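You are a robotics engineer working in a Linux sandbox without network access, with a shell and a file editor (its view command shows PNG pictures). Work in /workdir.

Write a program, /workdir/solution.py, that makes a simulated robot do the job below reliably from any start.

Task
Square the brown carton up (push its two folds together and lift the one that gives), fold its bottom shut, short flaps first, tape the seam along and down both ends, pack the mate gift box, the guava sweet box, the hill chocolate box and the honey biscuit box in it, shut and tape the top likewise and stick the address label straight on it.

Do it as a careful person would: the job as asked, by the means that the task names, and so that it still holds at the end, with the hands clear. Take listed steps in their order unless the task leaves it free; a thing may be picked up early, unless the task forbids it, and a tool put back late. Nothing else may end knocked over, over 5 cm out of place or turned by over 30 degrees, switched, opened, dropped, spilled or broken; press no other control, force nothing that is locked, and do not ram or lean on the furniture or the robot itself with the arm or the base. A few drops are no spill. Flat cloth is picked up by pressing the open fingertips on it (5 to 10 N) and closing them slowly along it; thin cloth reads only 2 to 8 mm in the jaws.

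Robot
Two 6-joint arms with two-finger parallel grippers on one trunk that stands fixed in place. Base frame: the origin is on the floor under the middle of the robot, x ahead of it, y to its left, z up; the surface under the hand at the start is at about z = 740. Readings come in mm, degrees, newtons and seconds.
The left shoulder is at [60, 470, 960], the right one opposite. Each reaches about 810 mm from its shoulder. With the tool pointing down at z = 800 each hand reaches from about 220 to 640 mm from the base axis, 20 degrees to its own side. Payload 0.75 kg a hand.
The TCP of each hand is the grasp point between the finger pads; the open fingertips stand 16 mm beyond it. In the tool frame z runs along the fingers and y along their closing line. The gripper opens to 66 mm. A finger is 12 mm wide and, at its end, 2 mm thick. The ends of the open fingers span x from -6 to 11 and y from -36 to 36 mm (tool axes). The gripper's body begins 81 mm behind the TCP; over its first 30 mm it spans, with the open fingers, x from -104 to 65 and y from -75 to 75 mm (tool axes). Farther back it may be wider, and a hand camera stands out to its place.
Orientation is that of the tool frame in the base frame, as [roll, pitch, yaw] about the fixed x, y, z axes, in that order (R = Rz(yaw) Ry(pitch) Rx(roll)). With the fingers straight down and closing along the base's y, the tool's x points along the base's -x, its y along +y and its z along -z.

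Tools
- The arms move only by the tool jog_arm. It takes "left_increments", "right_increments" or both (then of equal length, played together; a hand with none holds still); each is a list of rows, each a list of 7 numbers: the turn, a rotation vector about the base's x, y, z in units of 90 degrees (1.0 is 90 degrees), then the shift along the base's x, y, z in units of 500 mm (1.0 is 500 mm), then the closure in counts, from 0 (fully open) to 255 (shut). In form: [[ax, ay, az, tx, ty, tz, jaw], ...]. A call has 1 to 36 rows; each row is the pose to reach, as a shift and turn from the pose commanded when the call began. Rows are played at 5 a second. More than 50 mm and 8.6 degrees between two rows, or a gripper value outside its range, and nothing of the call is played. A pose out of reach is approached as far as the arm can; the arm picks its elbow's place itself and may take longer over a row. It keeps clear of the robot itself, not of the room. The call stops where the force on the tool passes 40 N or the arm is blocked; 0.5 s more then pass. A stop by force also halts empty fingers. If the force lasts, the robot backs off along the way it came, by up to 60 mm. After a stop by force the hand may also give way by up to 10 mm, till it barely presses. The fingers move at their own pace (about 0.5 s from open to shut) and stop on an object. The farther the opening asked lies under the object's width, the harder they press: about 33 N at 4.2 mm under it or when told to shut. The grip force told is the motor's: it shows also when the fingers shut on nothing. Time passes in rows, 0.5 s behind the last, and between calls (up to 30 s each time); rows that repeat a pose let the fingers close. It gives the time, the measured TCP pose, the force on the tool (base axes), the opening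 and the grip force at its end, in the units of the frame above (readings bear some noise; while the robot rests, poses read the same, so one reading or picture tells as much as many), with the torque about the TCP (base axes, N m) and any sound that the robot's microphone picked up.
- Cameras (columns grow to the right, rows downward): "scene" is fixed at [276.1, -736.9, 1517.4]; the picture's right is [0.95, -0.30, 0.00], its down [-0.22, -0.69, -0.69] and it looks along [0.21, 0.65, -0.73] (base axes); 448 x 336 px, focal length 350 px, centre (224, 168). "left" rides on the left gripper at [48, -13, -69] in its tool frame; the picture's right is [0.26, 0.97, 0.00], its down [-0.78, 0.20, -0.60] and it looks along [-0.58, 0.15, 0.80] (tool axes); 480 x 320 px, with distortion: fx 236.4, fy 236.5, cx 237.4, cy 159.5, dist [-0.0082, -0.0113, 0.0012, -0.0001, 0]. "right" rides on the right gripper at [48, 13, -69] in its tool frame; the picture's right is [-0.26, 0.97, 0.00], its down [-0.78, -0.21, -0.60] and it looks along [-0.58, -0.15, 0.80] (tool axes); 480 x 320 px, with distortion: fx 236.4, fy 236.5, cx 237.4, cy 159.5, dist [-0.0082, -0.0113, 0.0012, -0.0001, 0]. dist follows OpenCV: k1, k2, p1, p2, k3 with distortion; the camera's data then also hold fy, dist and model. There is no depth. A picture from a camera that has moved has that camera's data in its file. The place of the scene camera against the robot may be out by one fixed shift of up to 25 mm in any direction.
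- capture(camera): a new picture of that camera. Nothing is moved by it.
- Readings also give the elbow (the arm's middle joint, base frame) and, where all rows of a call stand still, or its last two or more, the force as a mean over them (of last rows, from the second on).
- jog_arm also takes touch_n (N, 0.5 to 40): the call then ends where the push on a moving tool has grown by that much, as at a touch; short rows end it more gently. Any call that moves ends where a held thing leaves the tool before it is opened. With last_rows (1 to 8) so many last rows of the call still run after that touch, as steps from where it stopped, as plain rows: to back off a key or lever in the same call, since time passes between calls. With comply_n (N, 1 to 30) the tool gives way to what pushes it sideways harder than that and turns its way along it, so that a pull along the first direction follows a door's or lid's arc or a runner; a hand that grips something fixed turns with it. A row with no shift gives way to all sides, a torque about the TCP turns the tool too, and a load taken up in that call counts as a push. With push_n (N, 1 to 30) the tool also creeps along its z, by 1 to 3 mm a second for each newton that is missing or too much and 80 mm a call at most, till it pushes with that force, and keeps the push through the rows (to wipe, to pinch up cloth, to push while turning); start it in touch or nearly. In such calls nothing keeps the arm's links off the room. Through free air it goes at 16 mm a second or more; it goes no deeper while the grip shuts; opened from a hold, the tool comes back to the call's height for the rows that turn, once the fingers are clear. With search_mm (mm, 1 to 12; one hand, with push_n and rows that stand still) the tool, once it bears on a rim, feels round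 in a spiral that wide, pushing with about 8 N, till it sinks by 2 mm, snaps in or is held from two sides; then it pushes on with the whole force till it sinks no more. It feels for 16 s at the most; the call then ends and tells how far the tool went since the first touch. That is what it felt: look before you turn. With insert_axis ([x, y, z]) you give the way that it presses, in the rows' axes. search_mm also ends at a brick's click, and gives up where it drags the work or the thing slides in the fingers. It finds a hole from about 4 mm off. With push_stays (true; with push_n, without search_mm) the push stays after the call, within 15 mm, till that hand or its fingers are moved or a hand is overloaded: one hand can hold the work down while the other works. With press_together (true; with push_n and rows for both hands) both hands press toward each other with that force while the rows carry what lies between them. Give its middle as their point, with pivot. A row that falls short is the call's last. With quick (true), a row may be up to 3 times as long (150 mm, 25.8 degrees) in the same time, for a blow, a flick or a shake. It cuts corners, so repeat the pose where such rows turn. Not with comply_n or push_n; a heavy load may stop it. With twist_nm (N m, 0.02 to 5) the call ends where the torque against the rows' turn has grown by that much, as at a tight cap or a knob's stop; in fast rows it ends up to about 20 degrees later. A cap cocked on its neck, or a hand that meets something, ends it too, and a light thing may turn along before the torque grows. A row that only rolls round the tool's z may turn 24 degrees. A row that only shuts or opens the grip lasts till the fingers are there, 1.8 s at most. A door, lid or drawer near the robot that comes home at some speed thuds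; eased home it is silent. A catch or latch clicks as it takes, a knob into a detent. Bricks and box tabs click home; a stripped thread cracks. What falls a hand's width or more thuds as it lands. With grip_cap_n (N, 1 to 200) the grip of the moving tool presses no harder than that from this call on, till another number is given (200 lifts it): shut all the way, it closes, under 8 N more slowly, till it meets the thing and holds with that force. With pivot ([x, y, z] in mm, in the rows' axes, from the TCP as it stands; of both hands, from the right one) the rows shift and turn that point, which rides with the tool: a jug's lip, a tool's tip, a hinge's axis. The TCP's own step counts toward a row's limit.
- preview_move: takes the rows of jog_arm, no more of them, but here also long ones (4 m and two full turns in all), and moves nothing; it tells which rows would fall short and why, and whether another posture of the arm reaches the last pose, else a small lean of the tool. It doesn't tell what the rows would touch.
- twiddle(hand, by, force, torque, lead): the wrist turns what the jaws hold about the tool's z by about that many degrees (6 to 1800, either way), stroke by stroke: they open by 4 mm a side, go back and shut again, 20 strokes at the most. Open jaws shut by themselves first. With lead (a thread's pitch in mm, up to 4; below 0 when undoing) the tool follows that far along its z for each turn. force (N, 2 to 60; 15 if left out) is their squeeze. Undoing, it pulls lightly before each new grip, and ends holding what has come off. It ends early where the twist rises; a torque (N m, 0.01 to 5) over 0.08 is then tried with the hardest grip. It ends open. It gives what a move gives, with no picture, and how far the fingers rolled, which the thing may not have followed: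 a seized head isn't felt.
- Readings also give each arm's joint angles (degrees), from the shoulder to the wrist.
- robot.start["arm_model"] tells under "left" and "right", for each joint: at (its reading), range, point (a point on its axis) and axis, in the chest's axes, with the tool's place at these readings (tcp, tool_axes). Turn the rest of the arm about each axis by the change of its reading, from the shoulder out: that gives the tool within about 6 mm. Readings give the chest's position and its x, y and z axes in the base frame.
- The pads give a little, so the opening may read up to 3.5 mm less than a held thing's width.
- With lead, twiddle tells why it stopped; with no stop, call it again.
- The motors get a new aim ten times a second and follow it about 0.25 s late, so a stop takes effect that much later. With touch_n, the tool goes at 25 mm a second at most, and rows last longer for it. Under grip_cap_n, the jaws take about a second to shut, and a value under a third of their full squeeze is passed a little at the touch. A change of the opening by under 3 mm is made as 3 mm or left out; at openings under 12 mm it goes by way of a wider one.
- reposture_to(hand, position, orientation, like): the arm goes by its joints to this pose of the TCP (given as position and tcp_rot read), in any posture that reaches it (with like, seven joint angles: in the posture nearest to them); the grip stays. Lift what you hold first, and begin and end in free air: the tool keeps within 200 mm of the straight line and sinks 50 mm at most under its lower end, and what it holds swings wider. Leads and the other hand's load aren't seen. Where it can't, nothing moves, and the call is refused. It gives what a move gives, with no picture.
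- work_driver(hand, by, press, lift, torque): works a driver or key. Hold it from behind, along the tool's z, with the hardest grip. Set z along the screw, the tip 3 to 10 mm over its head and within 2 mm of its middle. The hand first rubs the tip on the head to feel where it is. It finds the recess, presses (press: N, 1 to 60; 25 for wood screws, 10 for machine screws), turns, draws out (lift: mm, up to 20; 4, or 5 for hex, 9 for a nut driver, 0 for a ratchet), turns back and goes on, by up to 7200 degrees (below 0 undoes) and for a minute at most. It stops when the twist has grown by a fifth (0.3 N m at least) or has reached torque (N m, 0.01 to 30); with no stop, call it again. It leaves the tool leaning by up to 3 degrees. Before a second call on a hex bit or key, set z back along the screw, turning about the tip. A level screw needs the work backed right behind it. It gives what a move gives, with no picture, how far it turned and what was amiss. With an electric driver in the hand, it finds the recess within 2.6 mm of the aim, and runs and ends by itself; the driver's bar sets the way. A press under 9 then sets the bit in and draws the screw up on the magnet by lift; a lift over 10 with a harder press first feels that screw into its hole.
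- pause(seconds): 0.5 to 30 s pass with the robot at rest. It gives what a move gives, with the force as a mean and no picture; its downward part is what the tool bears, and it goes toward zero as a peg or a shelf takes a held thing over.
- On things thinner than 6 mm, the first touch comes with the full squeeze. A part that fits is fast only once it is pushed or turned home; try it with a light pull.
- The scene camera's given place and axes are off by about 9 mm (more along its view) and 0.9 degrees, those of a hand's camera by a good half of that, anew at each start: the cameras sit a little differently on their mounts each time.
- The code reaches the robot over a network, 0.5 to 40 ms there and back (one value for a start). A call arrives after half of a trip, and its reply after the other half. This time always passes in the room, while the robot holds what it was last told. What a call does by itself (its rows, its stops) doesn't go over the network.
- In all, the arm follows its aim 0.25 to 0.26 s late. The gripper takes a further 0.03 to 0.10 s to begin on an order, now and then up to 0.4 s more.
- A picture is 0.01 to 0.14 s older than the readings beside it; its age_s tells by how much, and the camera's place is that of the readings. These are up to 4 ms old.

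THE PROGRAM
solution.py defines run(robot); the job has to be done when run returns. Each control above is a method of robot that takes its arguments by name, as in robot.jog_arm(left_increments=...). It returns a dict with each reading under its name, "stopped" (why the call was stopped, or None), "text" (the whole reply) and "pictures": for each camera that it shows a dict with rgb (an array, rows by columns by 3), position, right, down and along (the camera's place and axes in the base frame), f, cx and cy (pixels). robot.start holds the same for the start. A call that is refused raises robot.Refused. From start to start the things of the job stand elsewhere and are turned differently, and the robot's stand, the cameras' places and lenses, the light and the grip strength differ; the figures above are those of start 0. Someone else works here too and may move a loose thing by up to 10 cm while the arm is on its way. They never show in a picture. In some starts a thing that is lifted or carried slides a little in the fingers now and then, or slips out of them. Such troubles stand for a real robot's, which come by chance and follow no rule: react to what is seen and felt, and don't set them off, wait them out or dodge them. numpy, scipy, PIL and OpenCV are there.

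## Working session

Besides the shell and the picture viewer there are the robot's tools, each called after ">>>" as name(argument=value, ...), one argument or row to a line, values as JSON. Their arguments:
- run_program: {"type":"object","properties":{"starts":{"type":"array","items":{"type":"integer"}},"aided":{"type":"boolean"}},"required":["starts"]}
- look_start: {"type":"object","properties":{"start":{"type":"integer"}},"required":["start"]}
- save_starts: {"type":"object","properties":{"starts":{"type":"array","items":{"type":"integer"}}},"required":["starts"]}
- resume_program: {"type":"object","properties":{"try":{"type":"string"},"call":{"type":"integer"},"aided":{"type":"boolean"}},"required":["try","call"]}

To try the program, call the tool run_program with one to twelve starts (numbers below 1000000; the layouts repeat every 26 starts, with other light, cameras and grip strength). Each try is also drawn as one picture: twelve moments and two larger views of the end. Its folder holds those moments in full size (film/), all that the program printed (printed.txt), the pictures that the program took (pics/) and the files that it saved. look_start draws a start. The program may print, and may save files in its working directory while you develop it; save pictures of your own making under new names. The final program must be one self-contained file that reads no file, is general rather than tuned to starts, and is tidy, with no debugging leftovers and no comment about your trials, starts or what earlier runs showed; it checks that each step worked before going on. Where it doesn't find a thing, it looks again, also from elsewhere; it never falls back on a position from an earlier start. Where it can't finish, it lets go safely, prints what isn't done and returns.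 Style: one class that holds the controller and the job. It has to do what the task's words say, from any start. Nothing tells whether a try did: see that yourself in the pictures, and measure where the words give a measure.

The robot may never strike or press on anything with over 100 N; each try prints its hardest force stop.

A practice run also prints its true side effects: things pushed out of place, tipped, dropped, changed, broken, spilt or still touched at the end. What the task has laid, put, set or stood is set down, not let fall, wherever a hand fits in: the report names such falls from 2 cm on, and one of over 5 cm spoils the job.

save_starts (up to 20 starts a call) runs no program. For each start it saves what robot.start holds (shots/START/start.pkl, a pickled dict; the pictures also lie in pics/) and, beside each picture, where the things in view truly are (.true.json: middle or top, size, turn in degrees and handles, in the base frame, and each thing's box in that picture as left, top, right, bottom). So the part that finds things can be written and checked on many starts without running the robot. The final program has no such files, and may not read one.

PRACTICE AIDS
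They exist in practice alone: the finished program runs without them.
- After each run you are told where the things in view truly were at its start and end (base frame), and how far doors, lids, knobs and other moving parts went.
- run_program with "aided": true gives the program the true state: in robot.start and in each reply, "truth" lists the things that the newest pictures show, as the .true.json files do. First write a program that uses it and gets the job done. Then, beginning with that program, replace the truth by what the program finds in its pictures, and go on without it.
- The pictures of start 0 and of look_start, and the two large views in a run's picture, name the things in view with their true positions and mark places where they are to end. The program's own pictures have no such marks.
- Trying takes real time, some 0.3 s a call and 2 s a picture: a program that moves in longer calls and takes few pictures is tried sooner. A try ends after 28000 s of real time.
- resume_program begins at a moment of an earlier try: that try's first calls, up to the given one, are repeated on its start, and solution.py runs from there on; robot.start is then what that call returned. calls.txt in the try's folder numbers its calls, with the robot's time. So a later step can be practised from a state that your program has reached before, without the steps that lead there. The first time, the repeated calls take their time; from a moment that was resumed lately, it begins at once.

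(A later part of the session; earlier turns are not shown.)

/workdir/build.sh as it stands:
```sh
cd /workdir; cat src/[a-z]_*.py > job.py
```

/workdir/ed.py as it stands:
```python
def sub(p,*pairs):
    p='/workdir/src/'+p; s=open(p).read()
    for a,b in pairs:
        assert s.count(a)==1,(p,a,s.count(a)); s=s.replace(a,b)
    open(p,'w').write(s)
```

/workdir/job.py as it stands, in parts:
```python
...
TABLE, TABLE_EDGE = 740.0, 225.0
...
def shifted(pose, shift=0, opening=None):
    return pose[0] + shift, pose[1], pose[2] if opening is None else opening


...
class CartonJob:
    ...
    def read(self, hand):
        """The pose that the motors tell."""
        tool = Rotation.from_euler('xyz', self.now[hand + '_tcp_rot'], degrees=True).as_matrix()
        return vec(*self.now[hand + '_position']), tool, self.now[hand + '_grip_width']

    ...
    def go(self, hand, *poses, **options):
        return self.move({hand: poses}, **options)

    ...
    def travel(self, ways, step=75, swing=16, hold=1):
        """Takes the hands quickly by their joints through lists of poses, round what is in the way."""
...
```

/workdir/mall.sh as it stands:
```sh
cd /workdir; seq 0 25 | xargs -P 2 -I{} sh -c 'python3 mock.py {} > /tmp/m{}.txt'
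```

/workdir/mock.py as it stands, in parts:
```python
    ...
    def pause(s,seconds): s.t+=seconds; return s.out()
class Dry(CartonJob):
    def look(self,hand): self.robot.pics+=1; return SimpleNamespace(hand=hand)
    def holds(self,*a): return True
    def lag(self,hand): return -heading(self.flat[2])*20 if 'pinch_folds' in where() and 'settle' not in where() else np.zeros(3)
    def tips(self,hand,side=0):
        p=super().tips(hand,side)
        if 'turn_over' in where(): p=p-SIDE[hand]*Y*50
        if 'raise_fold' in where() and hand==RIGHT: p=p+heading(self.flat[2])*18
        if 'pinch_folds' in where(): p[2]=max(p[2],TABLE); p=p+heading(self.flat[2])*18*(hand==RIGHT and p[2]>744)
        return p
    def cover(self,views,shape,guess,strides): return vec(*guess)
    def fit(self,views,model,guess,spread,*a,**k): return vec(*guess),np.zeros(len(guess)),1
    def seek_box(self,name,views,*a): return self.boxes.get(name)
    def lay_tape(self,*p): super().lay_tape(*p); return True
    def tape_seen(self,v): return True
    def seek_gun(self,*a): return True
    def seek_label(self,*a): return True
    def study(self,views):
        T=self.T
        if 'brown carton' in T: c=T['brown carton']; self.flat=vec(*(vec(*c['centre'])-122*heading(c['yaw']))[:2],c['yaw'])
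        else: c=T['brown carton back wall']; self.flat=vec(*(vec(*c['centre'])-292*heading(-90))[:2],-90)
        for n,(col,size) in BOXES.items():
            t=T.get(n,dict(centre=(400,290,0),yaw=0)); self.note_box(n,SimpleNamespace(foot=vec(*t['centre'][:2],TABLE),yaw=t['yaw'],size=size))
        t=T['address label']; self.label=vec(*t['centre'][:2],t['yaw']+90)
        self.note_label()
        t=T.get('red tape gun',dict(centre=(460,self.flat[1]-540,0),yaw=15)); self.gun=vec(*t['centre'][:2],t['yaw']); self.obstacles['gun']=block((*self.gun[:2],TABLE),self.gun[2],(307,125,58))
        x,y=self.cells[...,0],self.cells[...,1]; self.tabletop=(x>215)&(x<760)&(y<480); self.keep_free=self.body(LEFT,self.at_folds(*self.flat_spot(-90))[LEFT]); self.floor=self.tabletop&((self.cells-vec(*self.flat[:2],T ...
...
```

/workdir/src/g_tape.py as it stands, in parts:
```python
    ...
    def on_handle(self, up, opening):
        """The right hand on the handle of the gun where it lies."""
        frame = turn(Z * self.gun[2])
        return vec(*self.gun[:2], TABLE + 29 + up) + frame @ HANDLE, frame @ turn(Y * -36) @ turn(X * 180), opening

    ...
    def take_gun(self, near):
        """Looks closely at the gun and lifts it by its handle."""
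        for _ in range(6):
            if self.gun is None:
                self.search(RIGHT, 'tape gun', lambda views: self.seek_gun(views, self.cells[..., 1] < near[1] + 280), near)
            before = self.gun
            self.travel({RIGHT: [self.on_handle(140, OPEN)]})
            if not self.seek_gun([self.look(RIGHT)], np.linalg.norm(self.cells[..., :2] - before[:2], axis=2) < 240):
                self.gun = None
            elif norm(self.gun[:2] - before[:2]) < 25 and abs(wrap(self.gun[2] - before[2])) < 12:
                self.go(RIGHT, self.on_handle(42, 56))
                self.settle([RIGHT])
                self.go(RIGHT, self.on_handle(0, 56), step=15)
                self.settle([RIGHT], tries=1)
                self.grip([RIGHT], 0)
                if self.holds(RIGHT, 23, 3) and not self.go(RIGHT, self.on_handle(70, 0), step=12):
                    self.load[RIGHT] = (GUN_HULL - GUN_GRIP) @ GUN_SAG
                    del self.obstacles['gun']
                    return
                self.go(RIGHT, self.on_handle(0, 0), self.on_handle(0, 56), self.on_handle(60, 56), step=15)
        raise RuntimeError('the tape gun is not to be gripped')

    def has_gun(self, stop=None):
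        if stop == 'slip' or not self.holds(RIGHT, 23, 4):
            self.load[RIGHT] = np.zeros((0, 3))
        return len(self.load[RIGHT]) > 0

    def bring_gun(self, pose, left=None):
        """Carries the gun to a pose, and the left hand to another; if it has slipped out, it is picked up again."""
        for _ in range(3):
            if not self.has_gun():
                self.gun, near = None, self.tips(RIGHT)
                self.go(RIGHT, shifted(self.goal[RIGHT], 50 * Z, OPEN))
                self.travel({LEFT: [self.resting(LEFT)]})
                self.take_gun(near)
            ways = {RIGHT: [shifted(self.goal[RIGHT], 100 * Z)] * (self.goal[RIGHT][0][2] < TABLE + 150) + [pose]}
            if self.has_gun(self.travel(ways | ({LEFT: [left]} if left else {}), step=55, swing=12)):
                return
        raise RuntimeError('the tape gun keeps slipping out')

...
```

```bash
cd /workdir; python3 - <<'E'
from ed import sub
sub('g_tape.py',('''            ways = {RIGHT: [shifted(self.goal[RIGHT], 100 * Z)] * (self.goal[RIGHT][0][2] < TABLE + 150) + [pose]}
            if self.has_gun(self.travel(ways | ({LEFT: [left]} if left else {}), step=55, swing=12)):
''','''            if self.has_gun(self.travel({RIGHT: [pose], LEFT: [left]}, step=55, swing=12)):
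'''),("def bring_gun(self, pose, left=None):","def bring_gun(self, pose, left):"),
("not self.go(RIGHT, self.on_handle(70, 0), step=12):","not self.go(RIGHT, *(self.on_handle(up, 0) for up in (10, 22, 36, 52, 70, 95, 120, 145, 170))):"))
s=open('mock.py').read()
s=s.replace("def lay_tape(self,*p): super().lay_tape(*p); return True","def lay_tape(self,*p): super().lay_tape(*p); return p[0]>35 or not RETRY")
s=s.replace("class Dry(","import os; RETRY=os.environ.get('RETRY')\nclass Dry(")
open('mock.py','w').write(s)
E
sh build.sh; RETRY=1 python3 mock.py 0; sh mall.sh; cat /tmp/m0.txt; cat /tmp/m?.txt /tmp/m??.txt | grep -v "^    \|   t \|trap_short_flaps:[0-9]* hands \|lay_tape:[0-9]* hands 0\|square_up\|make_room" | cut -c1-170
```

```text
start 0
    [(270, 315, 75, True), (326, 167, 131, True), (375, 255, 120, True), (497, 194, -89, True)]
    flat [381. -15. -90.] 2
   fold_long_flaps:1224>trap_short_flaps:1214 hands 0 left part [ -4.  78. -74.] right part [ -22.   78. -105.] left at [285. -66. 941.]
   fold_long_flaps:1224>trap_short_flaps:1219 hands 0 left part [16. 14. -8.] right part [-28.  63. -40.] left at [306. -44. 904.]
   tape:1363>lay_tape:1331 hands 0 left part [  22.   78. -105.] right part [-6.  2. 16.] left at [370. -20. 904.]
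   t 495 calls 274 pics 44 findthi 8+1; makeroo 20+0; squareup 35+2; standup 19+0; foldfla 14+0; foldfla 25+1; tapebot 105+3; turnove 29+1; packbox 66+1; foldfla 13+0; foldfla 25+1; tapetop 103+2; stickon 35+0
start 0
    [(270, 315, 75, True), (326, 167, 131, True), (375, 255, 120, True), (497, 194, -89, True)]
    flat [381. -15. -90.] 2
   fold_long_flaps:1224>trap_short_flaps:1214 hands 0 left part [ -4.  78. -74.] right part [ -22.   78. -105.] left at [285. -66. 941.]
   fold_long_flaps:1224>trap_short_flaps:1219 hands 0 left part [16. 14. -8.] right part [-28.  63. -40.] left at [306. -44. 904.]
   tape:1363>lay_tape:1331 hands 0 left part [  22.   78. -105.] right part [-6.  2. 16.] left at [370. -20. 904.]
   t 416 calls 230 pics 44 findthi 8+1; makeroo 20+0; squareup 35+1; standup 19+0; foldfla 14+0; foldfla 25+1; tapebot 65+1; turnove 29+0; packbox 66+1; foldfla 13+0; foldfla 25+1; tapetop 64+1; stickon 35+0
start 0
start 1
start 2
start 3
start 4
start 5
start 6
start 7
   stick_label:1494>take_label:1474 left label 0 [519. 106. 828.]
start 8
   stick_label:1494>take_label:1472 left label 0 [556. -60. 833.]
start 9
   turn_over:1403>carry:1385 left feeder -11 [439.  12. 912.]
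   turn_over:1403>carry:1386 left feeder -6 [434.   5. 912.]
   stick_label:1494>take_label:1474 left label -1 [496. 132. 827.]
start 10
start 11
   tape:1363>lay_tape:1331 hands -1 left part [  22.   78. -105.] right part [-6.  2. 16.] left at [370. -20. 905.]
   stick_label:1494>take_label:1474 left label 0 [540. 157. 828.]
start 12
   tape:1363>lay_tape:1331 hands -1 left part [  22.   78. -105.] right part [-6.  2. 16.] left at [369. -20. 906.]
start 13
   tape:1363>lay_tape:1331 hands -1 left part [  22.   78. -105.] right part [-6.  2. 16.] left at [350. -20. 989.]
start 14
start 15
   tape:1363>lay_tape:1331 hands -1 left part [  22.   78. -105.] right part [-6.  2. 16.] left at [348. -21. 990.]
start 16
   turn_over:1403>carry:1385 left feeder -14 [438.  13. 915.]
   turn_over:1403>carry:1385 left label -2 [443.  25. 926.]
   turn_over:1403>carry:1386 left feeder -14 [433.   5. 915.]
   stick_label:1494>take_label:1474 left label -2 [440. 208. 824.]
start 17
start 18
   turn_over:1403>carry:1385 left feeder -4 [445.  24. 923.]
   turn_over:1403>carry:1385 left label -1 [445.  24. 923.]
   turn_over:1403>carry:1386 left feeder -11 [435.   5. 913.]
   stick_label:1494>take_label:1474 left label -1 [489. 107. 827.]
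start 19
start 20
start 21
   tape:1363>lay_tape:1331 hands -2 left part [  22.   78. -105.] right part [-6.  2. 16.] left at [371. -21. 906.]
start 22
start 23
   tape:1363>lay_tape:1331 hands -2 left part [  22.   78. -105.] right part [-6.  2. 16.] left at [370. -21. 906.]
start 24
   tape:1363>lay_tape:1331 hands -1 left part [  22.   78. -105.] right part [-6.  2. 16.] left at [369. -20. 905.]
start 25
   turn_over:1403>carry:1385 left feeder -17 [439.  13. 912.]
   turn_over:1403>carry:1385 left label -4 [444.  25. 922.]
   turn_over:1403>carry:1386 left feeder -11 [434.   5. 912.]
   stick_label:1494>take_label:1474 left label -2 [481. 162. 826.]
```

```bash
cd /workdir; ls; wc -l src/*.py job.py; cat build.sh; cat solution.py
```

```text
__pycache__
build.sh
calib.py
calib2.py
calib3.py
calres.pkl
calres2.pkl
cam.py
colst.py
colst2.py
crop.py
dev.py
devrun.py
dry.py
ed.py
fric.py
fric2.py
fric3.py
grip_view.py
job.py
kin.py
lg.py
mall.sh
mock.py
mont.py
off.py
ovl.py
pics
runs
sag.py
sag2.py
shots
solution.py
src
src_088
start0
stiff.py
stiff2.py
t1.py
t_cal.py
tr.py
view
vis.py
vv.py
vw.py
   286 src/a_head.py
   230 src/b_move.py
   160 src/c_see.py
   263 src/d_start.py
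   197 src/e_open.py
    96 src/f_flaps.py
   136 src/g_tape.py
    81 src/h_pack.py
    70 src/i_label.py
    38 src/z_tail.py
  1557 job.py
  3114 total
cd /workdir; cat src/[a-z]_*.py > job.py
import sys; sys.path.insert(0,'/workdir')
from devrun import *
def run(robot): main(robot,src=84,first=8,watch=('turn_over:\\d+$','short_flaps','long_flaps','_label:\\d+$','lay_tape:\\d+$'))
```

```bash
cd /workdir; cat src/a_head.py src/b_move.py
```

```text
"""Makes up, packs, tapes and labels a carton with two arms.

Lengths are in mm and angles in degrees. A pose is (TCP position, tool axes, opening).
The carton's own axes are `along` its seam, toward the robot, and `across` it, toward the left.
"""
import contextlib
import itertools
import re
from types import SimpleNamespace

import cv2
import numpy as np
from scipy.spatial.transform import Rotation

X, Y, Z = np.eye(3)
HANDS = LEFT, RIGHT = 'left', 'right'
SIDE = {LEFT: -1, RIGHT: 1}

# The robot.
SHOULDER = {LEFT: np.array([60.0, 470, 960]), RIGHT: np.array([60.0, -470, 960])}
UPPER_ARM, ELBOW_CRANK, FOREARM, WRIST, REACH = 305.9, 11.31, 300.0, 199.7, 590.0
JOINT_LOW = np.array([-175, -104, 33, -175, -105, -175])
JOINT_HIGH = np.array([175, 70, 178, 175, 126, 175])
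OPEN, FINGERTIP = 66.0, 16.0
STICTION = np.array([.2, .15, .4, .12, .12, .2])
GIVE = np.array([.7, .43, .27, .7, .4, 2.4])  # degrees per N m
# Spread of an arm's faults: joint zeros, place of the arm, place and turn of its camera.
FAULT_SPREAD = np.array([1, .4, .4, 3, 1.5, 3, 3, 3, 3, 3.5, 3.5, 3.5, .5, .5, .5])
EDGE_NOISE, CELL = 2.0, 4

# The things.
TABLE, TABLE_EDGE = 740.0, 225.0
HALF_LENGTH, HALF_WIDTH, WALL, FLAP = 122.0, 87.0, 101.0, 86.0
BOXES = {'mate gift box': ('green', (105, 55, 40)), 'guava sweet box': ('red', (90, 54, 34)),
         'hill chocolate box': ('purple', (100, 48, 26)), 'honey biscuit box': ('yellow', (85, 55, 40))}
LABEL, LABEL_HEIGHT = (114, 76), 75
HANDLE, HUB, ROLLER = np.array([-52, -17, 0.0]), np.array([37, 10.5, 0]), np.array([141.5, -50.5, 0])
# Where the TCP holds the gun, and the tool's axes in the gun's once it has sagged in the jaws.
GUN_GRIP, GUN_SAG = np.array([-56, -17, -2.0]), Rotation.from_euler('xy', (180, -51), degrees=True).as_matrix()
GUN_HULL = np.array([(x, y, z) for x, y in ((153, -58), (60, -48), (-153, -28), (-153, -6), (-5, 45), (37, 63), (80, 45)) for z in (-29, 29)])
# Where both arms reach the carton well, as (x, y, yaw of `across`).
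BOTTOM_SPOT, TURN_SPOT, PACK_SPOT, TOP_SPOT = (372, -90, 67), (312, -85, 85), (360, -25, 85), (392, -90, 67)
# For each box: its place along the seam, the tool's lean toward the robot, and where along the box it is held.
STACKS = {'mate gift box': (-52, 30, 0), 'hill chocolate box': (-52, 30, 0),
          'guava sweet box': (60, -3, -18), 'honey biscuit box': (60, -3, -18)}
# Colours as log(red / green) and log(blue / green), less those of the table.
TINTS = [('table', 0, 0), ('table', .07, -.09), ('table', -.05, .07), ('grey', .17, .22), ('grey', .1, .36),
         ('green', -.27, -.2), ('red', 1.1, .27), ('red', .75, .27), ('purple', .48, .68),
         ('yellow', .3, -.5), ('yellow', .5, -.7), ('card', .38, -.06), ('card', .53, -.2),
         ('orange', .8, -.15), ('orange', .8, -.55)]


def vec(*parts):
    return np.array(parts, float)


def norm(v):
    return float(np.linalg.norm(v))


def unit(v):
    return v / (norm(v) + 1e-12)


def wrap(angle, period=360):
    return (angle + period / 2) % period - period / 2


def sin(angle):
    return np.sin(np.radians(angle))


def cos(angle):
    return np.cos(np.radians(angle))


def heading(yaw):
    return vec(cos(yaw), sin(yaw), 0)


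def yaw_of(v):
    return np.degrees(np.arctan2(v[1], v[0]))


def turn(rotation_vector):
    return cv2.Rodrigues(np.radians(rotation_vector))[0]


def turn_of(matrix):
    return Rotation.from_matrix(matrix).as_rotvec(degrees=True)


def axes(z, x):
    """Tool axes with the fingers along z and the camera's side toward x."""
    z = unit(z)
    y = unit(np.cross(z, x))
    return np.column_stack([np.cross(y, z), y, z])


def leaning(camera_side, *leans):
    """Axes of a tool that points down and leans by each (direction, angle)."""
    return axes(-Z - sum(way * sin(angle) / cos(angle) for way, angle in leans), camera_side)


def tips_at(point, tool, opening, side=0):
    """The pose with the fingertips' middle (or, by `side`, one fingertip) at a point."""
    return point - tool @ vec(0, side * opening / 2, FINGERTIP), tool, opening


def shifted(pose, shift=0, opening=None):
    return pose[0] + shift, pose[1], pose[2] if opening is None else opening


def backed(pose, distance, opening=None):
    return shifted(pose, -distance * pose[1][:, 2], opening)


def raised(pose):
    return shifted(backed(pose, 25), 35 * Z)


def between(a, b, share):
    return a[0] + (b[0] - a[0]) * share, turn(turn_of(b[1] @ a[1].T) * share) @ a[1], b[2]


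def steps(a, b, step, swing):
    return max(norm(b[0] - a[0]) / step, norm(turn_of(b[1] @ a[1].T)) / swing)


def watching(hand, eye, target, roll=0, opening=OPEN):
    """The pose from which a hand's camera sees a target just clear of the fingertips."""
    tool = axes(target - eye, (SHOULDER[hand] - eye) * (1, 1, 0) - 400 * Z) @ turn(Z * roll) @ turn(Y * 22)
    return eye - tool @ vec(48, 13 * SIDE[hand], -69), tool, opening


def forward(hand, q):
    """TCP, tool axes and elbow at these joint angles."""
    side = SIDE[hand]
    upper = turn(Z * side * q[0]) @ turn(Y * (q[1] + ELBOW_CRANK))
    lower = upper @ turn(Y * (q[2] - ELBOW_CRANK))
    tool = lower @ turn(Z * side * q[3]) @ turn(Y * q[4]) @ turn(Z * side * q[5])
    elbow = SHOULDER[hand] + upper[:, 2] * UPPER_ARM
    return elbow + lower[:, 2] * FOREARM + tool[:, 2] * WRIST, tool, elbow


def inverse(hand, pose, flipped=False):
    """Joint angles for a pose; the arm is stretched toward one that is out of reach."""
    side = SIDE[hand]
    wrist = pose[0] - pose[1][:, 2] * WRIST - SHOULDER[hand]
    bend = np.degrees(np.arccos(np.clip((wrist @ wrist - UPPER_ARM ** 2 - FOREARM ** 2)
                                        / (2 * UPPER_ARM * FOREARM), -1, 1)))
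    lean = yaw_of((wrist[2], norm(wrist[:2]))) - yaw_of((UPPER_ARM + FOREARM * cos(bend), FOREARM * sin(bend)))
    m = (turn(Z * yaw_of(wrist)) @ turn(Y * (lean + bend))).T @ pose[1]
    roll, pitch, spin = yaw_of(m[:, 2]), np.degrees(np.arccos(np.clip(m[2, 2], -1, 1))), yaw_of((-m[2, 0], m[2, 1]))
    if flipped:
        roll, pitch, spin = wrap(roll + 180), -pitch, wrap(spin + 180)
    return vec(side * yaw_of(wrist), lean - ELBOW_CRANK, bend + ELBOW_CRANK, side * roll, pitch, side * spin)


def nudged(hand, pose, q, change):
    """A pose after a small change of its joint angles `q`."""
    (a, a_tool, _), (b, b_tool, _) = forward(hand, q), forward(hand, q + change)
    return pose[0] + b - a, b_tool @ a_tool.T @ pose[1], pose[2]


def sag(q):
    """How far the joints give under the arm's own weight."""
    return vec(0, sin(q[1] + ELBOW_CRANK) + .43 * sin(q[1] + q[2]), .62 * sin(q[1] + q[2]), 0, 0, 0)


def pressing(hand, pose, force):
    """The pose to aim at so that the soft joints put a force on the fingertips at a pose."""
    q = inverse(hand, pose)
    tips = np.array([backed(nudged(hand, pose, q, d), -FINGERTIP)[0] for d in np.eye(6)]) - backed(pose, -FINGERTIP)[0]
    return nudged(hand, pose, q, GIVE * np.degrees(tips @ force) / 1000)


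def leeway(hand, pose, flipped=False):
    """Degrees between a pose and the nearest joint limit; below zero it is out of reach."""
    q = inverse(hand, pose, flipped)
    spare = REACH - norm(pose[0] - pose[1][:, 2] * WRIST - SHOULDER[hand])
    return min((q - JOINT_LOW).min(), (JOINT_HIGH - q).min(), spare / 2)


def hull(opening):
    """Points on the outside of the gripper, in tool axes."""
    points = [(x * (6 + .4 * min(d, 57)), y * (opening / 2 + 2 + .5 * min(d, 57)), d)
              for d in (0, 15, 30, 52, 75) for x in (-1, 1) for y in (-1, 1)]
    points += itertools.product((-22, 22), (-75, -38, 0, 38, 75), (92, 121))
    points += itertools.product((-122, -85, -50), (-25, 25), (109, 156))
    points += itertools.product((42, 65), (-22, 22), (83, 110))
    points += itertools.product((-30, 30), (-30, 30), (160, 200, 240))
    return np.array(points) * (1, 1, -1) + Z * FINGERTIP


def block(foot, yaw, size):
    """An upright block as (middle, axes, half size)."""
    return vec(*foot) + Z * size[2] / 2, turn(Z * yaw), vec(*size) / 2


def clearance(points, blocks):
    """Least distance from points to blocks, negative inside."""
    return min((np.abs((points - middle) @ frame) - half).max(1).min() for middle, frame, half in blocks)


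def quad(corner, a, b):
    return np.array([corner, corner + a, corner + a + b, corner + b])


def plate(middle, a, b):
    return quad(middle - a / 2 - b / 2, a, b)


def faces(middle, frame, half):
    """The top and the sides of a block."""
    a, b, c = (frame * half).T
    return np.array([plate(middle + c, 2 * a, 2 * b)] + [plate(middle + s * u, 2 * v, 2 * c)
                                                         for u, v in ((a, b), (b, a)) for s in (-1, 1)])


def flat_shape(x, y, yaw):
    """The flat carton, by the middle of its left fold and the way to the right one."""
    fold, u, w = vec(x, y, TABLE), heading(yaw), heading(yaw + 90)
    sheets = (2, 170, 267, 10.5), (170, 410, 275, 13), (2, 240, 274, 3), (240, 410, 267, 6)
    return np.array([plate(fold + u * (a + b) / 2 + Z * z, u * (b - a), w * width) for a, b, width, z in sheets])


def tube_shape(x, y, yaw, angle):
    """The opened carton on its side, given like the flat one, with the angle at its right foot."""
    u, w = heading(yaw), heading(yaw + 90)
    foot, floor, wall = vec(x, y, TABLE + 2), u * 2 * HALF_LENGTH, (u * cos(angle) + Z * sin(angle)) * 2 * HALF_WIDTH
    return np.array([plate(foot + floor / 2 + k * (wall + 2 * Z), floor, w * 275) for k in (0, 1)]
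                    + [plate(foot + wall / 2 + k * floor + (4 * k - 2) * u, wall, w * 267) for k in (0, 1)])


def carton_shape(rim, x, y, yaw, shear, near, far, back, front):
    """The standing carton, with its flaps folded in by the four angles."""
    a, b, quads = heading(yaw + 90) * (HALF_LENGTH + 1.5), heading(yaw + shear) * (HALF_WIDTH + 1.5), []
    quads.append(plate(vec(x, y, TABLE), 2 * a, 2 * b))
    for out, side, top, angle in (a, b, rim - 4, near), (-a, b, rim - 4, far), (b, a, rim, back), (-b, a, rim, front):
        inward = unit(np.cross(np.cross(out, side), side))
        quads.append(quad(vec(x, y, TABLE) + out - side, 2 * side, Z * (top - TABLE)))
        width = side - 3 * unit(side)
        quads.append(quad(vec(x, y, top) + out - width, 2 * width, FLAP * (Z * cos(angle) + inward * sin(angle))))
    return np.array(quads)


def gun_shape(origin, frame):
    """The red parts of the tape gun: its handle and the hub of the roll."""
    rim = [HUB + 36 * heading(a) + 27 * Z for a in range(0, 360, 20)]
    hub = [[HUB + 27 * Z, rim[k - 2], rim[k - 1], rim[k]] for k in range(0, 18, 2)]
    return np.vstack([faces(vec(-93, -17, 0), np.eye(3), vec(60, 11, 15)), hub]) @ frame.T + origin


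def label_shape(x, y, z, yaw, droop):
    """The label by the middle of its held end; the farther from there, the more steeply it hangs."""
    pieces = [LABEL[0] / 4 * (heading(yaw) * cos(droop * share) - Z * sin(droop * share)) for share in (0, .6, .9, 1)]
    return np.array([plate(vec(x, y, z) + end - piece / 2, piece, LABEL[1] * heading(yaw + 90))
                     for piece, end in zip(pieces, np.cumsum(pieces, 0))])


def outline(quads, shape):
    """Points on the outline of quads in a picture, as (face, edge, share of it, outward normal)."""
    sides = np.roll(quads, -1, 1) - quads
    length = np.linalg.norm(sides, axis=2)
    counts = np.clip(length // 5, 1, 60).astype(int).ravel()
    face, edge = np.divmod(np.repeat(np.arange(len(counts)), counts), 4)
    share = np.concatenate([(np.arange(n) + .5) / n for n in counts])
    point = quads[face, edge] + share[:, None] * sides[face, edge]
    normal = sides[face, edge][:, ::-1] * (1, -1) / (length[face, edge, None] + 1e-9)

    def covered(p):
        offset = p[:, None, None] - quads
        cross = sides[..., 0] * offset[..., 1] - sides[..., 1] * offset[..., 0]
        return ((cross > 0).all(2) | (cross < 0).all(2)).any(1)

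    ahead, behind = covered(point + .4 * normal), covered(point - .4 * normal)
    keep = (ahead != behind) & (point > 5).all(1) & (point < vec(shape[1], shape[0]) - 6).all(1)
    return face[keep], edge[keep], share[keep], (normal * np.where(ahead, -1, 1)[:, None])[keep]


def sample(image, pixels):
    pixels = pixels.astype(np.float32)
    return cv2.remap(image, pixels[..., 0], pixels[..., 1], cv2.INTER_LINEAR)


class CartonJob:
    """The controller and the job. A step that cannot be done raises RuntimeError."""

    def __init__(self, robot):
        self.robot, self.now = robot, robot.start
        self.fault = {h: np.zeros(15) for h in HANDS}
        self.goal, self.lead, self.aim, self.command, self.drift = {}, {}, {}, {}, {}
        for hand in HANDS:
            self.take_up(hand, self.unsagged(hand))
        self.load = {h: np.zeros((0, 3)) for h in HANDS}
        self.table_tint = {h: vec(-.18, -.22) for h in HANDS}
        self.cells = np.stack(np.broadcast_arrays(*np.mgrid[140:800:CELL, -820:520:CELL], TABLE), -1)
        self.obstacles = {'table': block((400, 0, TABLE - 100), 0, (2000, 3000, 100)),
                          'stand': block((0, 0, 0), 0, (380, 1300, 833))}
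        self.floor = self.tabletop = self.keep_free = self.flat = self.tube = self.carton = self.gun = self.gun_home = self.label = None
        self.boxes, self.packed, self.heard, self.unsure, self.owed = {}, [], '', set(), {}

    # Moving

    def joints(self, hand):
        return np.delete(self.now[hand + '_joint angles'], 2)

    def read(self, hand):
        """The pose that the motors tell."""
        tool = Rotation.from_euler('xyz', self.now[hand + '_tcp_rot'], degrees=True).as_matrix()
        return vec(*self.now[hand + '_position']), tool, self.now[hand + '_grip_width']

    def unsagged(self, hand):
        """The command that would hold the hand where it is."""
        return nudged(hand, self.read(hand), self.joints(hand), -sag(self.joints(hand)))

    def flipped(self, hand):
        return self.joints(hand)[4] < 0

    def corrected(self, hand, pose, sign, flipped=None):
        """Turns a motor pose into the true one (sign 1), or a true one into the motors' (sign -1)."""
        fault = sign * self.fault[hand]
        q = inverse(hand, pose, self.flipped(hand) if flipped is None else flipped)
        return shifted(nudged(hand, pose, q, fault[:6]), fault[6:9])

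    def pose(self, hand):
        return self.corrected(hand, self.read(hand), 1)

    def tips(self, hand, side=0):
        position, tool, opening = self.pose(hand)
        return position + tool @ vec(0, side * opening / 2, FINGERTIP)

    def lag(self, hand):
        return self.goal[hand][0] - self.pose(hand)[0]

    def force(self, hand):
        return vec(*self.now.get(hand + '_mean force', self.now[hand + '_force']))

    def holds(self, hand, width, play=5):
        return abs(self.read(hand)[2] + 1 - width) < play

    def take_up(self, hand, command):
        """Starts afresh from the pose that the robot holds as its command."""
        q = inverse(hand, command, self.flipped(hand))
        self.command[hand], self.aim[hand] = command, nudged(hand, command, q, sag(q))
        self.goal[hand], self.drift[hand] = self.corrected(hand, self.aim[hand], 1), (q + sag(q), np.zeros(6))
        self.drop_lead(hand)

    def commanded(self, hand, aim):
        """The pose to command so that the joints, which sag and stick, come to a motor pose."""
        q, (last, drift) = inverse(hand, aim, self.flipped(hand)), self.drift[hand]
        drift = np.clip(drift + (q - last) / .15, -1, 1)
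        self.aim[hand], self.drift[hand] = aim, (q, drift)
        return nudged(hand, aim, q, (STICTION + vec(0, sag(q)[1] / 2, 0, 0, 0, 0)) * drift - sag(q))

    def send(self, rows, **options):
        """Plays rows of motor poses. Returns why it stopped: None, 'touch', 'slip' or 'jam'."""
        pace = 3 if 'quick' in options else 1
        queue = [{h: self.commanded(h, r[min(k, len(r) - 1)]) for h, r in rows.items()} for k in range(max(map(len, rows.values())))]
        while queue:
            part, done, queue, self.owed = [self.command], [], [self.owed | row for row in queue], {}
            for k, row in enumerate(queue):
                count = 1 + int(max(steps(part[-1][h], row[h], 49 * pace, 8.4 * pace) for h in row))
                part, done = part + [{h: between(part[-1][h], row[h], (n + 1) / count) for h in row} for n in range(count)], done + [k] * count
            increments = {h + '_increments': [np.r_[turn_of(r[h][1] @ part[0][h][1].T) / 90, (r[h][0] - part[0][h][0]) / 500,
                                                    np.clip(255 * (1 - r[h][2] / OPEN), 0, 255)].tolist()
                                              for r in part[1:37]] for h in queue[0]}
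            self.now = self.robot.jog_arm(**increments, **options)
            self.heard += ' '.join(re.findall('heard:.*', self.now['text']))
            why = self.now['stopped']
            if not why:
                self.command = self.command | part[:37][-1]
                queue = queue[done[36]:] if len(done) > 36 else []
                continue
            number = re.search(r'row (\d+)', why)
            k = int(np.clip(int(number.group(1)) if number else 1, 1, len(done)))
            self.owed = {h: queue[0].get(h, self.command[h]) for h in HANDS if h not in rows}
            self.command = self.command | part[k]
            for hand in HANDS:
                self.command[hand] = shifted(self.unsagged(hand), 0, self.command[hand][2])
                self.unsure.add(hand)
            if 'held thing' in why and not any(len(self.load[h]) for h in HANDS):
                queue = queue[done[k - 1] + 1:] or queue[-1:]
                continue
            for hand in rows:
                self.take_up(hand, self.command[hand])
            return 'touch' if 'as was asked' in why else 'slip' if 'held thing' in why else 'jam'
        return None

    def move(self, ways, step=30, swing=7, hold=0, **options):
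        """Takes the hands in straight lines, and together, through their lists of poses."""
        rows, last = {h: [] for h in ways}, dict(self.aim)
        for poses in zip(*ways.values()):
            aims = {h: self.corrected(h, (p[0] + self.lead[h][0], self.lead[h][1] @ p[1], p[2]), -1)
                    for h, p in zip(ways, poses)}
            count = max(1, int(np.ceil(max(steps(last[h], aims[h], step, swing) for h in ways))))
            for h in ways:
                rows[h] += [between(last[h], aims[h], (k + 1) / count) for k in range(count)]
            last = aims
        self.goal.update({h: way[-1] for h, way in ways.items()})
        return self.send({h: r + r[-1:] * hold for h, r in rows.items()}, **options)

    def go(self, hand, *poses, **options):
        return self.move({hand: poses}, **options)

    def grip(self, hands, opening, **options):
        self.goal.update({h: shifted(self.goal[h], 0, opening) for h in hands})
        return self.send({h: [shifted(self.aim[h], 0, opening)] for h in hands}, **options)

    def correct_lead(self, hand, gain=1.0, limit=45):
        shift, twist = self.lead[hand]
        shift = shift + gain * self.lag(hand)
        miss = turn_of(self.goal[hand][1] @ self.pose(hand)[1].T)
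        self.lead[hand] = unit(shift) * min(norm(shift), limit), turn(miss * (gain == 1)) @ twist

    def settle(self, hands, tolerance=2.5, tries=2):
        """Makes up for the soft joints until the hands stand at their goals."""
        for _ in range(tries):
            if max(norm(self.lag(h)) for h in hands) < tolerance:
                return
            for h in hands:
                self.correct_lead(h)
            self.move({h: [self.goal[h]] for h in hands})

    def follow(self, ways, gain=.6, limit=30):
        """Leads the hands through poses against a load, pose by pose. Returns whether they got through."""
        for poses in zip(*ways.values()):
            stop = self.move({h: [p] for h, p in zip(ways, poses)}, step=12)
            if stop == 'jam' or max(norm(self.force(h)) for h in ways) > limit:
                return False
            for h in ways:
                self.correct_lead(h, gain)
        return True

    def drop_lead(self, *hands):
        self.lead.update({h: (np.zeros(3), np.eye(3)) for h in hands})

    def body(self, hand, pose):
        """Points on the gripper, its load and the underside of the forearm."""
        forearm = np.linspace(pose[0] - pose[1][:, 2] * WRIST, forward(hand, inverse(hand, pose))[2], 5) - 30 * Z
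        return np.vstack([np.vstack([hull(pose[2]), self.load[hand]]) @ pose[1].T + pose[0], forearm])

    def blocks(self, *without):
        return [b for name, b in self.obstacles.items() if name not in without]

    def route(self, hand, start, end, opening, blocks):
        """Joint angles along a free way between two sets of them, lifted as little as needed."""
        def lifted(q, angle):
            up = forward(hand, q - vec(0, angle, 0, 0, 0, 0))
            pose = up[0] + (forward(hand, q)[1] - up[1])[:, 2] * WRIST, forward(hand, q)[1]
            return np.clip(inverse(hand, pose, q[4] < 0), JOINT_LOW, JOINT_HIGH)

        best = None
        for rise, fall in (0, 0), (10, 0), (0, 10), (10, 10), (20, 8), (8, 20), (20, 20), (32, 15), (15, 32), (35, 35):
            knots = [start] + [lifted(q, a) for q, a in ((start, rise), (end, fall)) if a] + [end]
            way = np.vstack([start] + [np.linspace(a, b, 2 + int(np.abs(b - a).max() / 3))[1:]
                                       for a, b in zip(knots, knots[1:])])
            poses = [(*forward(hand, q)[:2], opening) for q in way]
            gaps = np.array([clearance(self.body(hand, p), blocks) for p in poses])
            gone = np.cumsum([0] + [norm(a[0] - b[0]) for a, b in zip(poses, poses[1:])])
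            spare = (gaps - np.minimum(22, np.minimum(gaps[0] + gone / 8, gaps[-1] + (gone[-1] - gone) / 8))).min()
            if best is None or spare > best[0] + 2:
                best = spare, way
            if spare > -4:
                break
        return best[1]

    def travel(self, ways, step=75, swing=16, hold=1):
        """Takes the hands quickly by their joints through lists of poses, round what is in the way."""
        rows = {}
        for hand, way in ways.items():
            blocks, flipped = self.blocks(), self.flipped(hand)
            for other in set(HANDS) - set(ways):
                position, tool, _ = self.pose(other)
                blocks.append((position + tool @ vec(-20, 0, -140), tool, vec(95, 70, 70)))
            last, poses, q = self.aim[hand], [], inverse(hand, self.aim[hand], flipped)
            for pose in way:
                if leeway(hand, pose, flipped) < -8:
                    raise RuntimeError(f'the {hand} hand does not reach {pose[0].round()}')
                route = self.route(hand, q, inverse(hand, self.corrected(hand, pose, -1), flipped), pose[2], blocks)
                fine = [(*forward(hand, a + (b - a) * k / 3)[:2], pose[2]) for a, b in zip(route, route[1:]) for k in (1, 2, 3)]
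                for this, following in zip(fine, fine[1:] + [None]):
                    if following is None or steps(last, following, step, swing) > 1:
                        poses.append(last := this)
                q = route[-1]
            rows[hand] = poses + poses[-1:] * hold
            self.goal[hand] = way[-1]
        self.drop_lead(*ways)
        stop = self.send(rows, quick=True)
        if stop == 'jam':
            raise RuntimeError('an arm was stopped on its way')
        for hand in self.unsure & set(ways) if hold and not stop else ():
            (position, tool, opening), aim, read = self.command[hand], self.aim[hand], self.read(hand)
            self.command[hand] = position + read[0] - aim[0], read[1] @ aim[1].T @ tool, opening
            self.unsure.remove(hand)
        return stop

    def repose(self, hand, pose, flipped):
        """Goes to a pose in free air, with the wrist bent the other way if need be."""
        if flipped == self.flipped(hand):
            self.travel({hand: [pose]})
            return
        aim = shifted(self.corrected(hand, pose, -1, flipped), 0, self.aim[hand][2])
        self.now = self.robot.reposture_to(
            hand=hand, position=aim[0].tolist(), like=np.insert(inverse(hand, aim, flipped), 2, 0).tolist(),
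            orientation=Rotation.from_matrix(aim[1]).as_euler('xyz', degrees=True).tolist())
        if self.now['stopped']:
            raise RuntimeError('an arm was stopped on its way')
        self.take_up(hand, aim)
        self.unsure.discard(hand)
        self.owed.pop(hand, None)

    def resting(self, hand):
        return watching(hand, vec(300, -SIDE[hand] * 330 - 70, 1180), vec(345, -90, 845))
```

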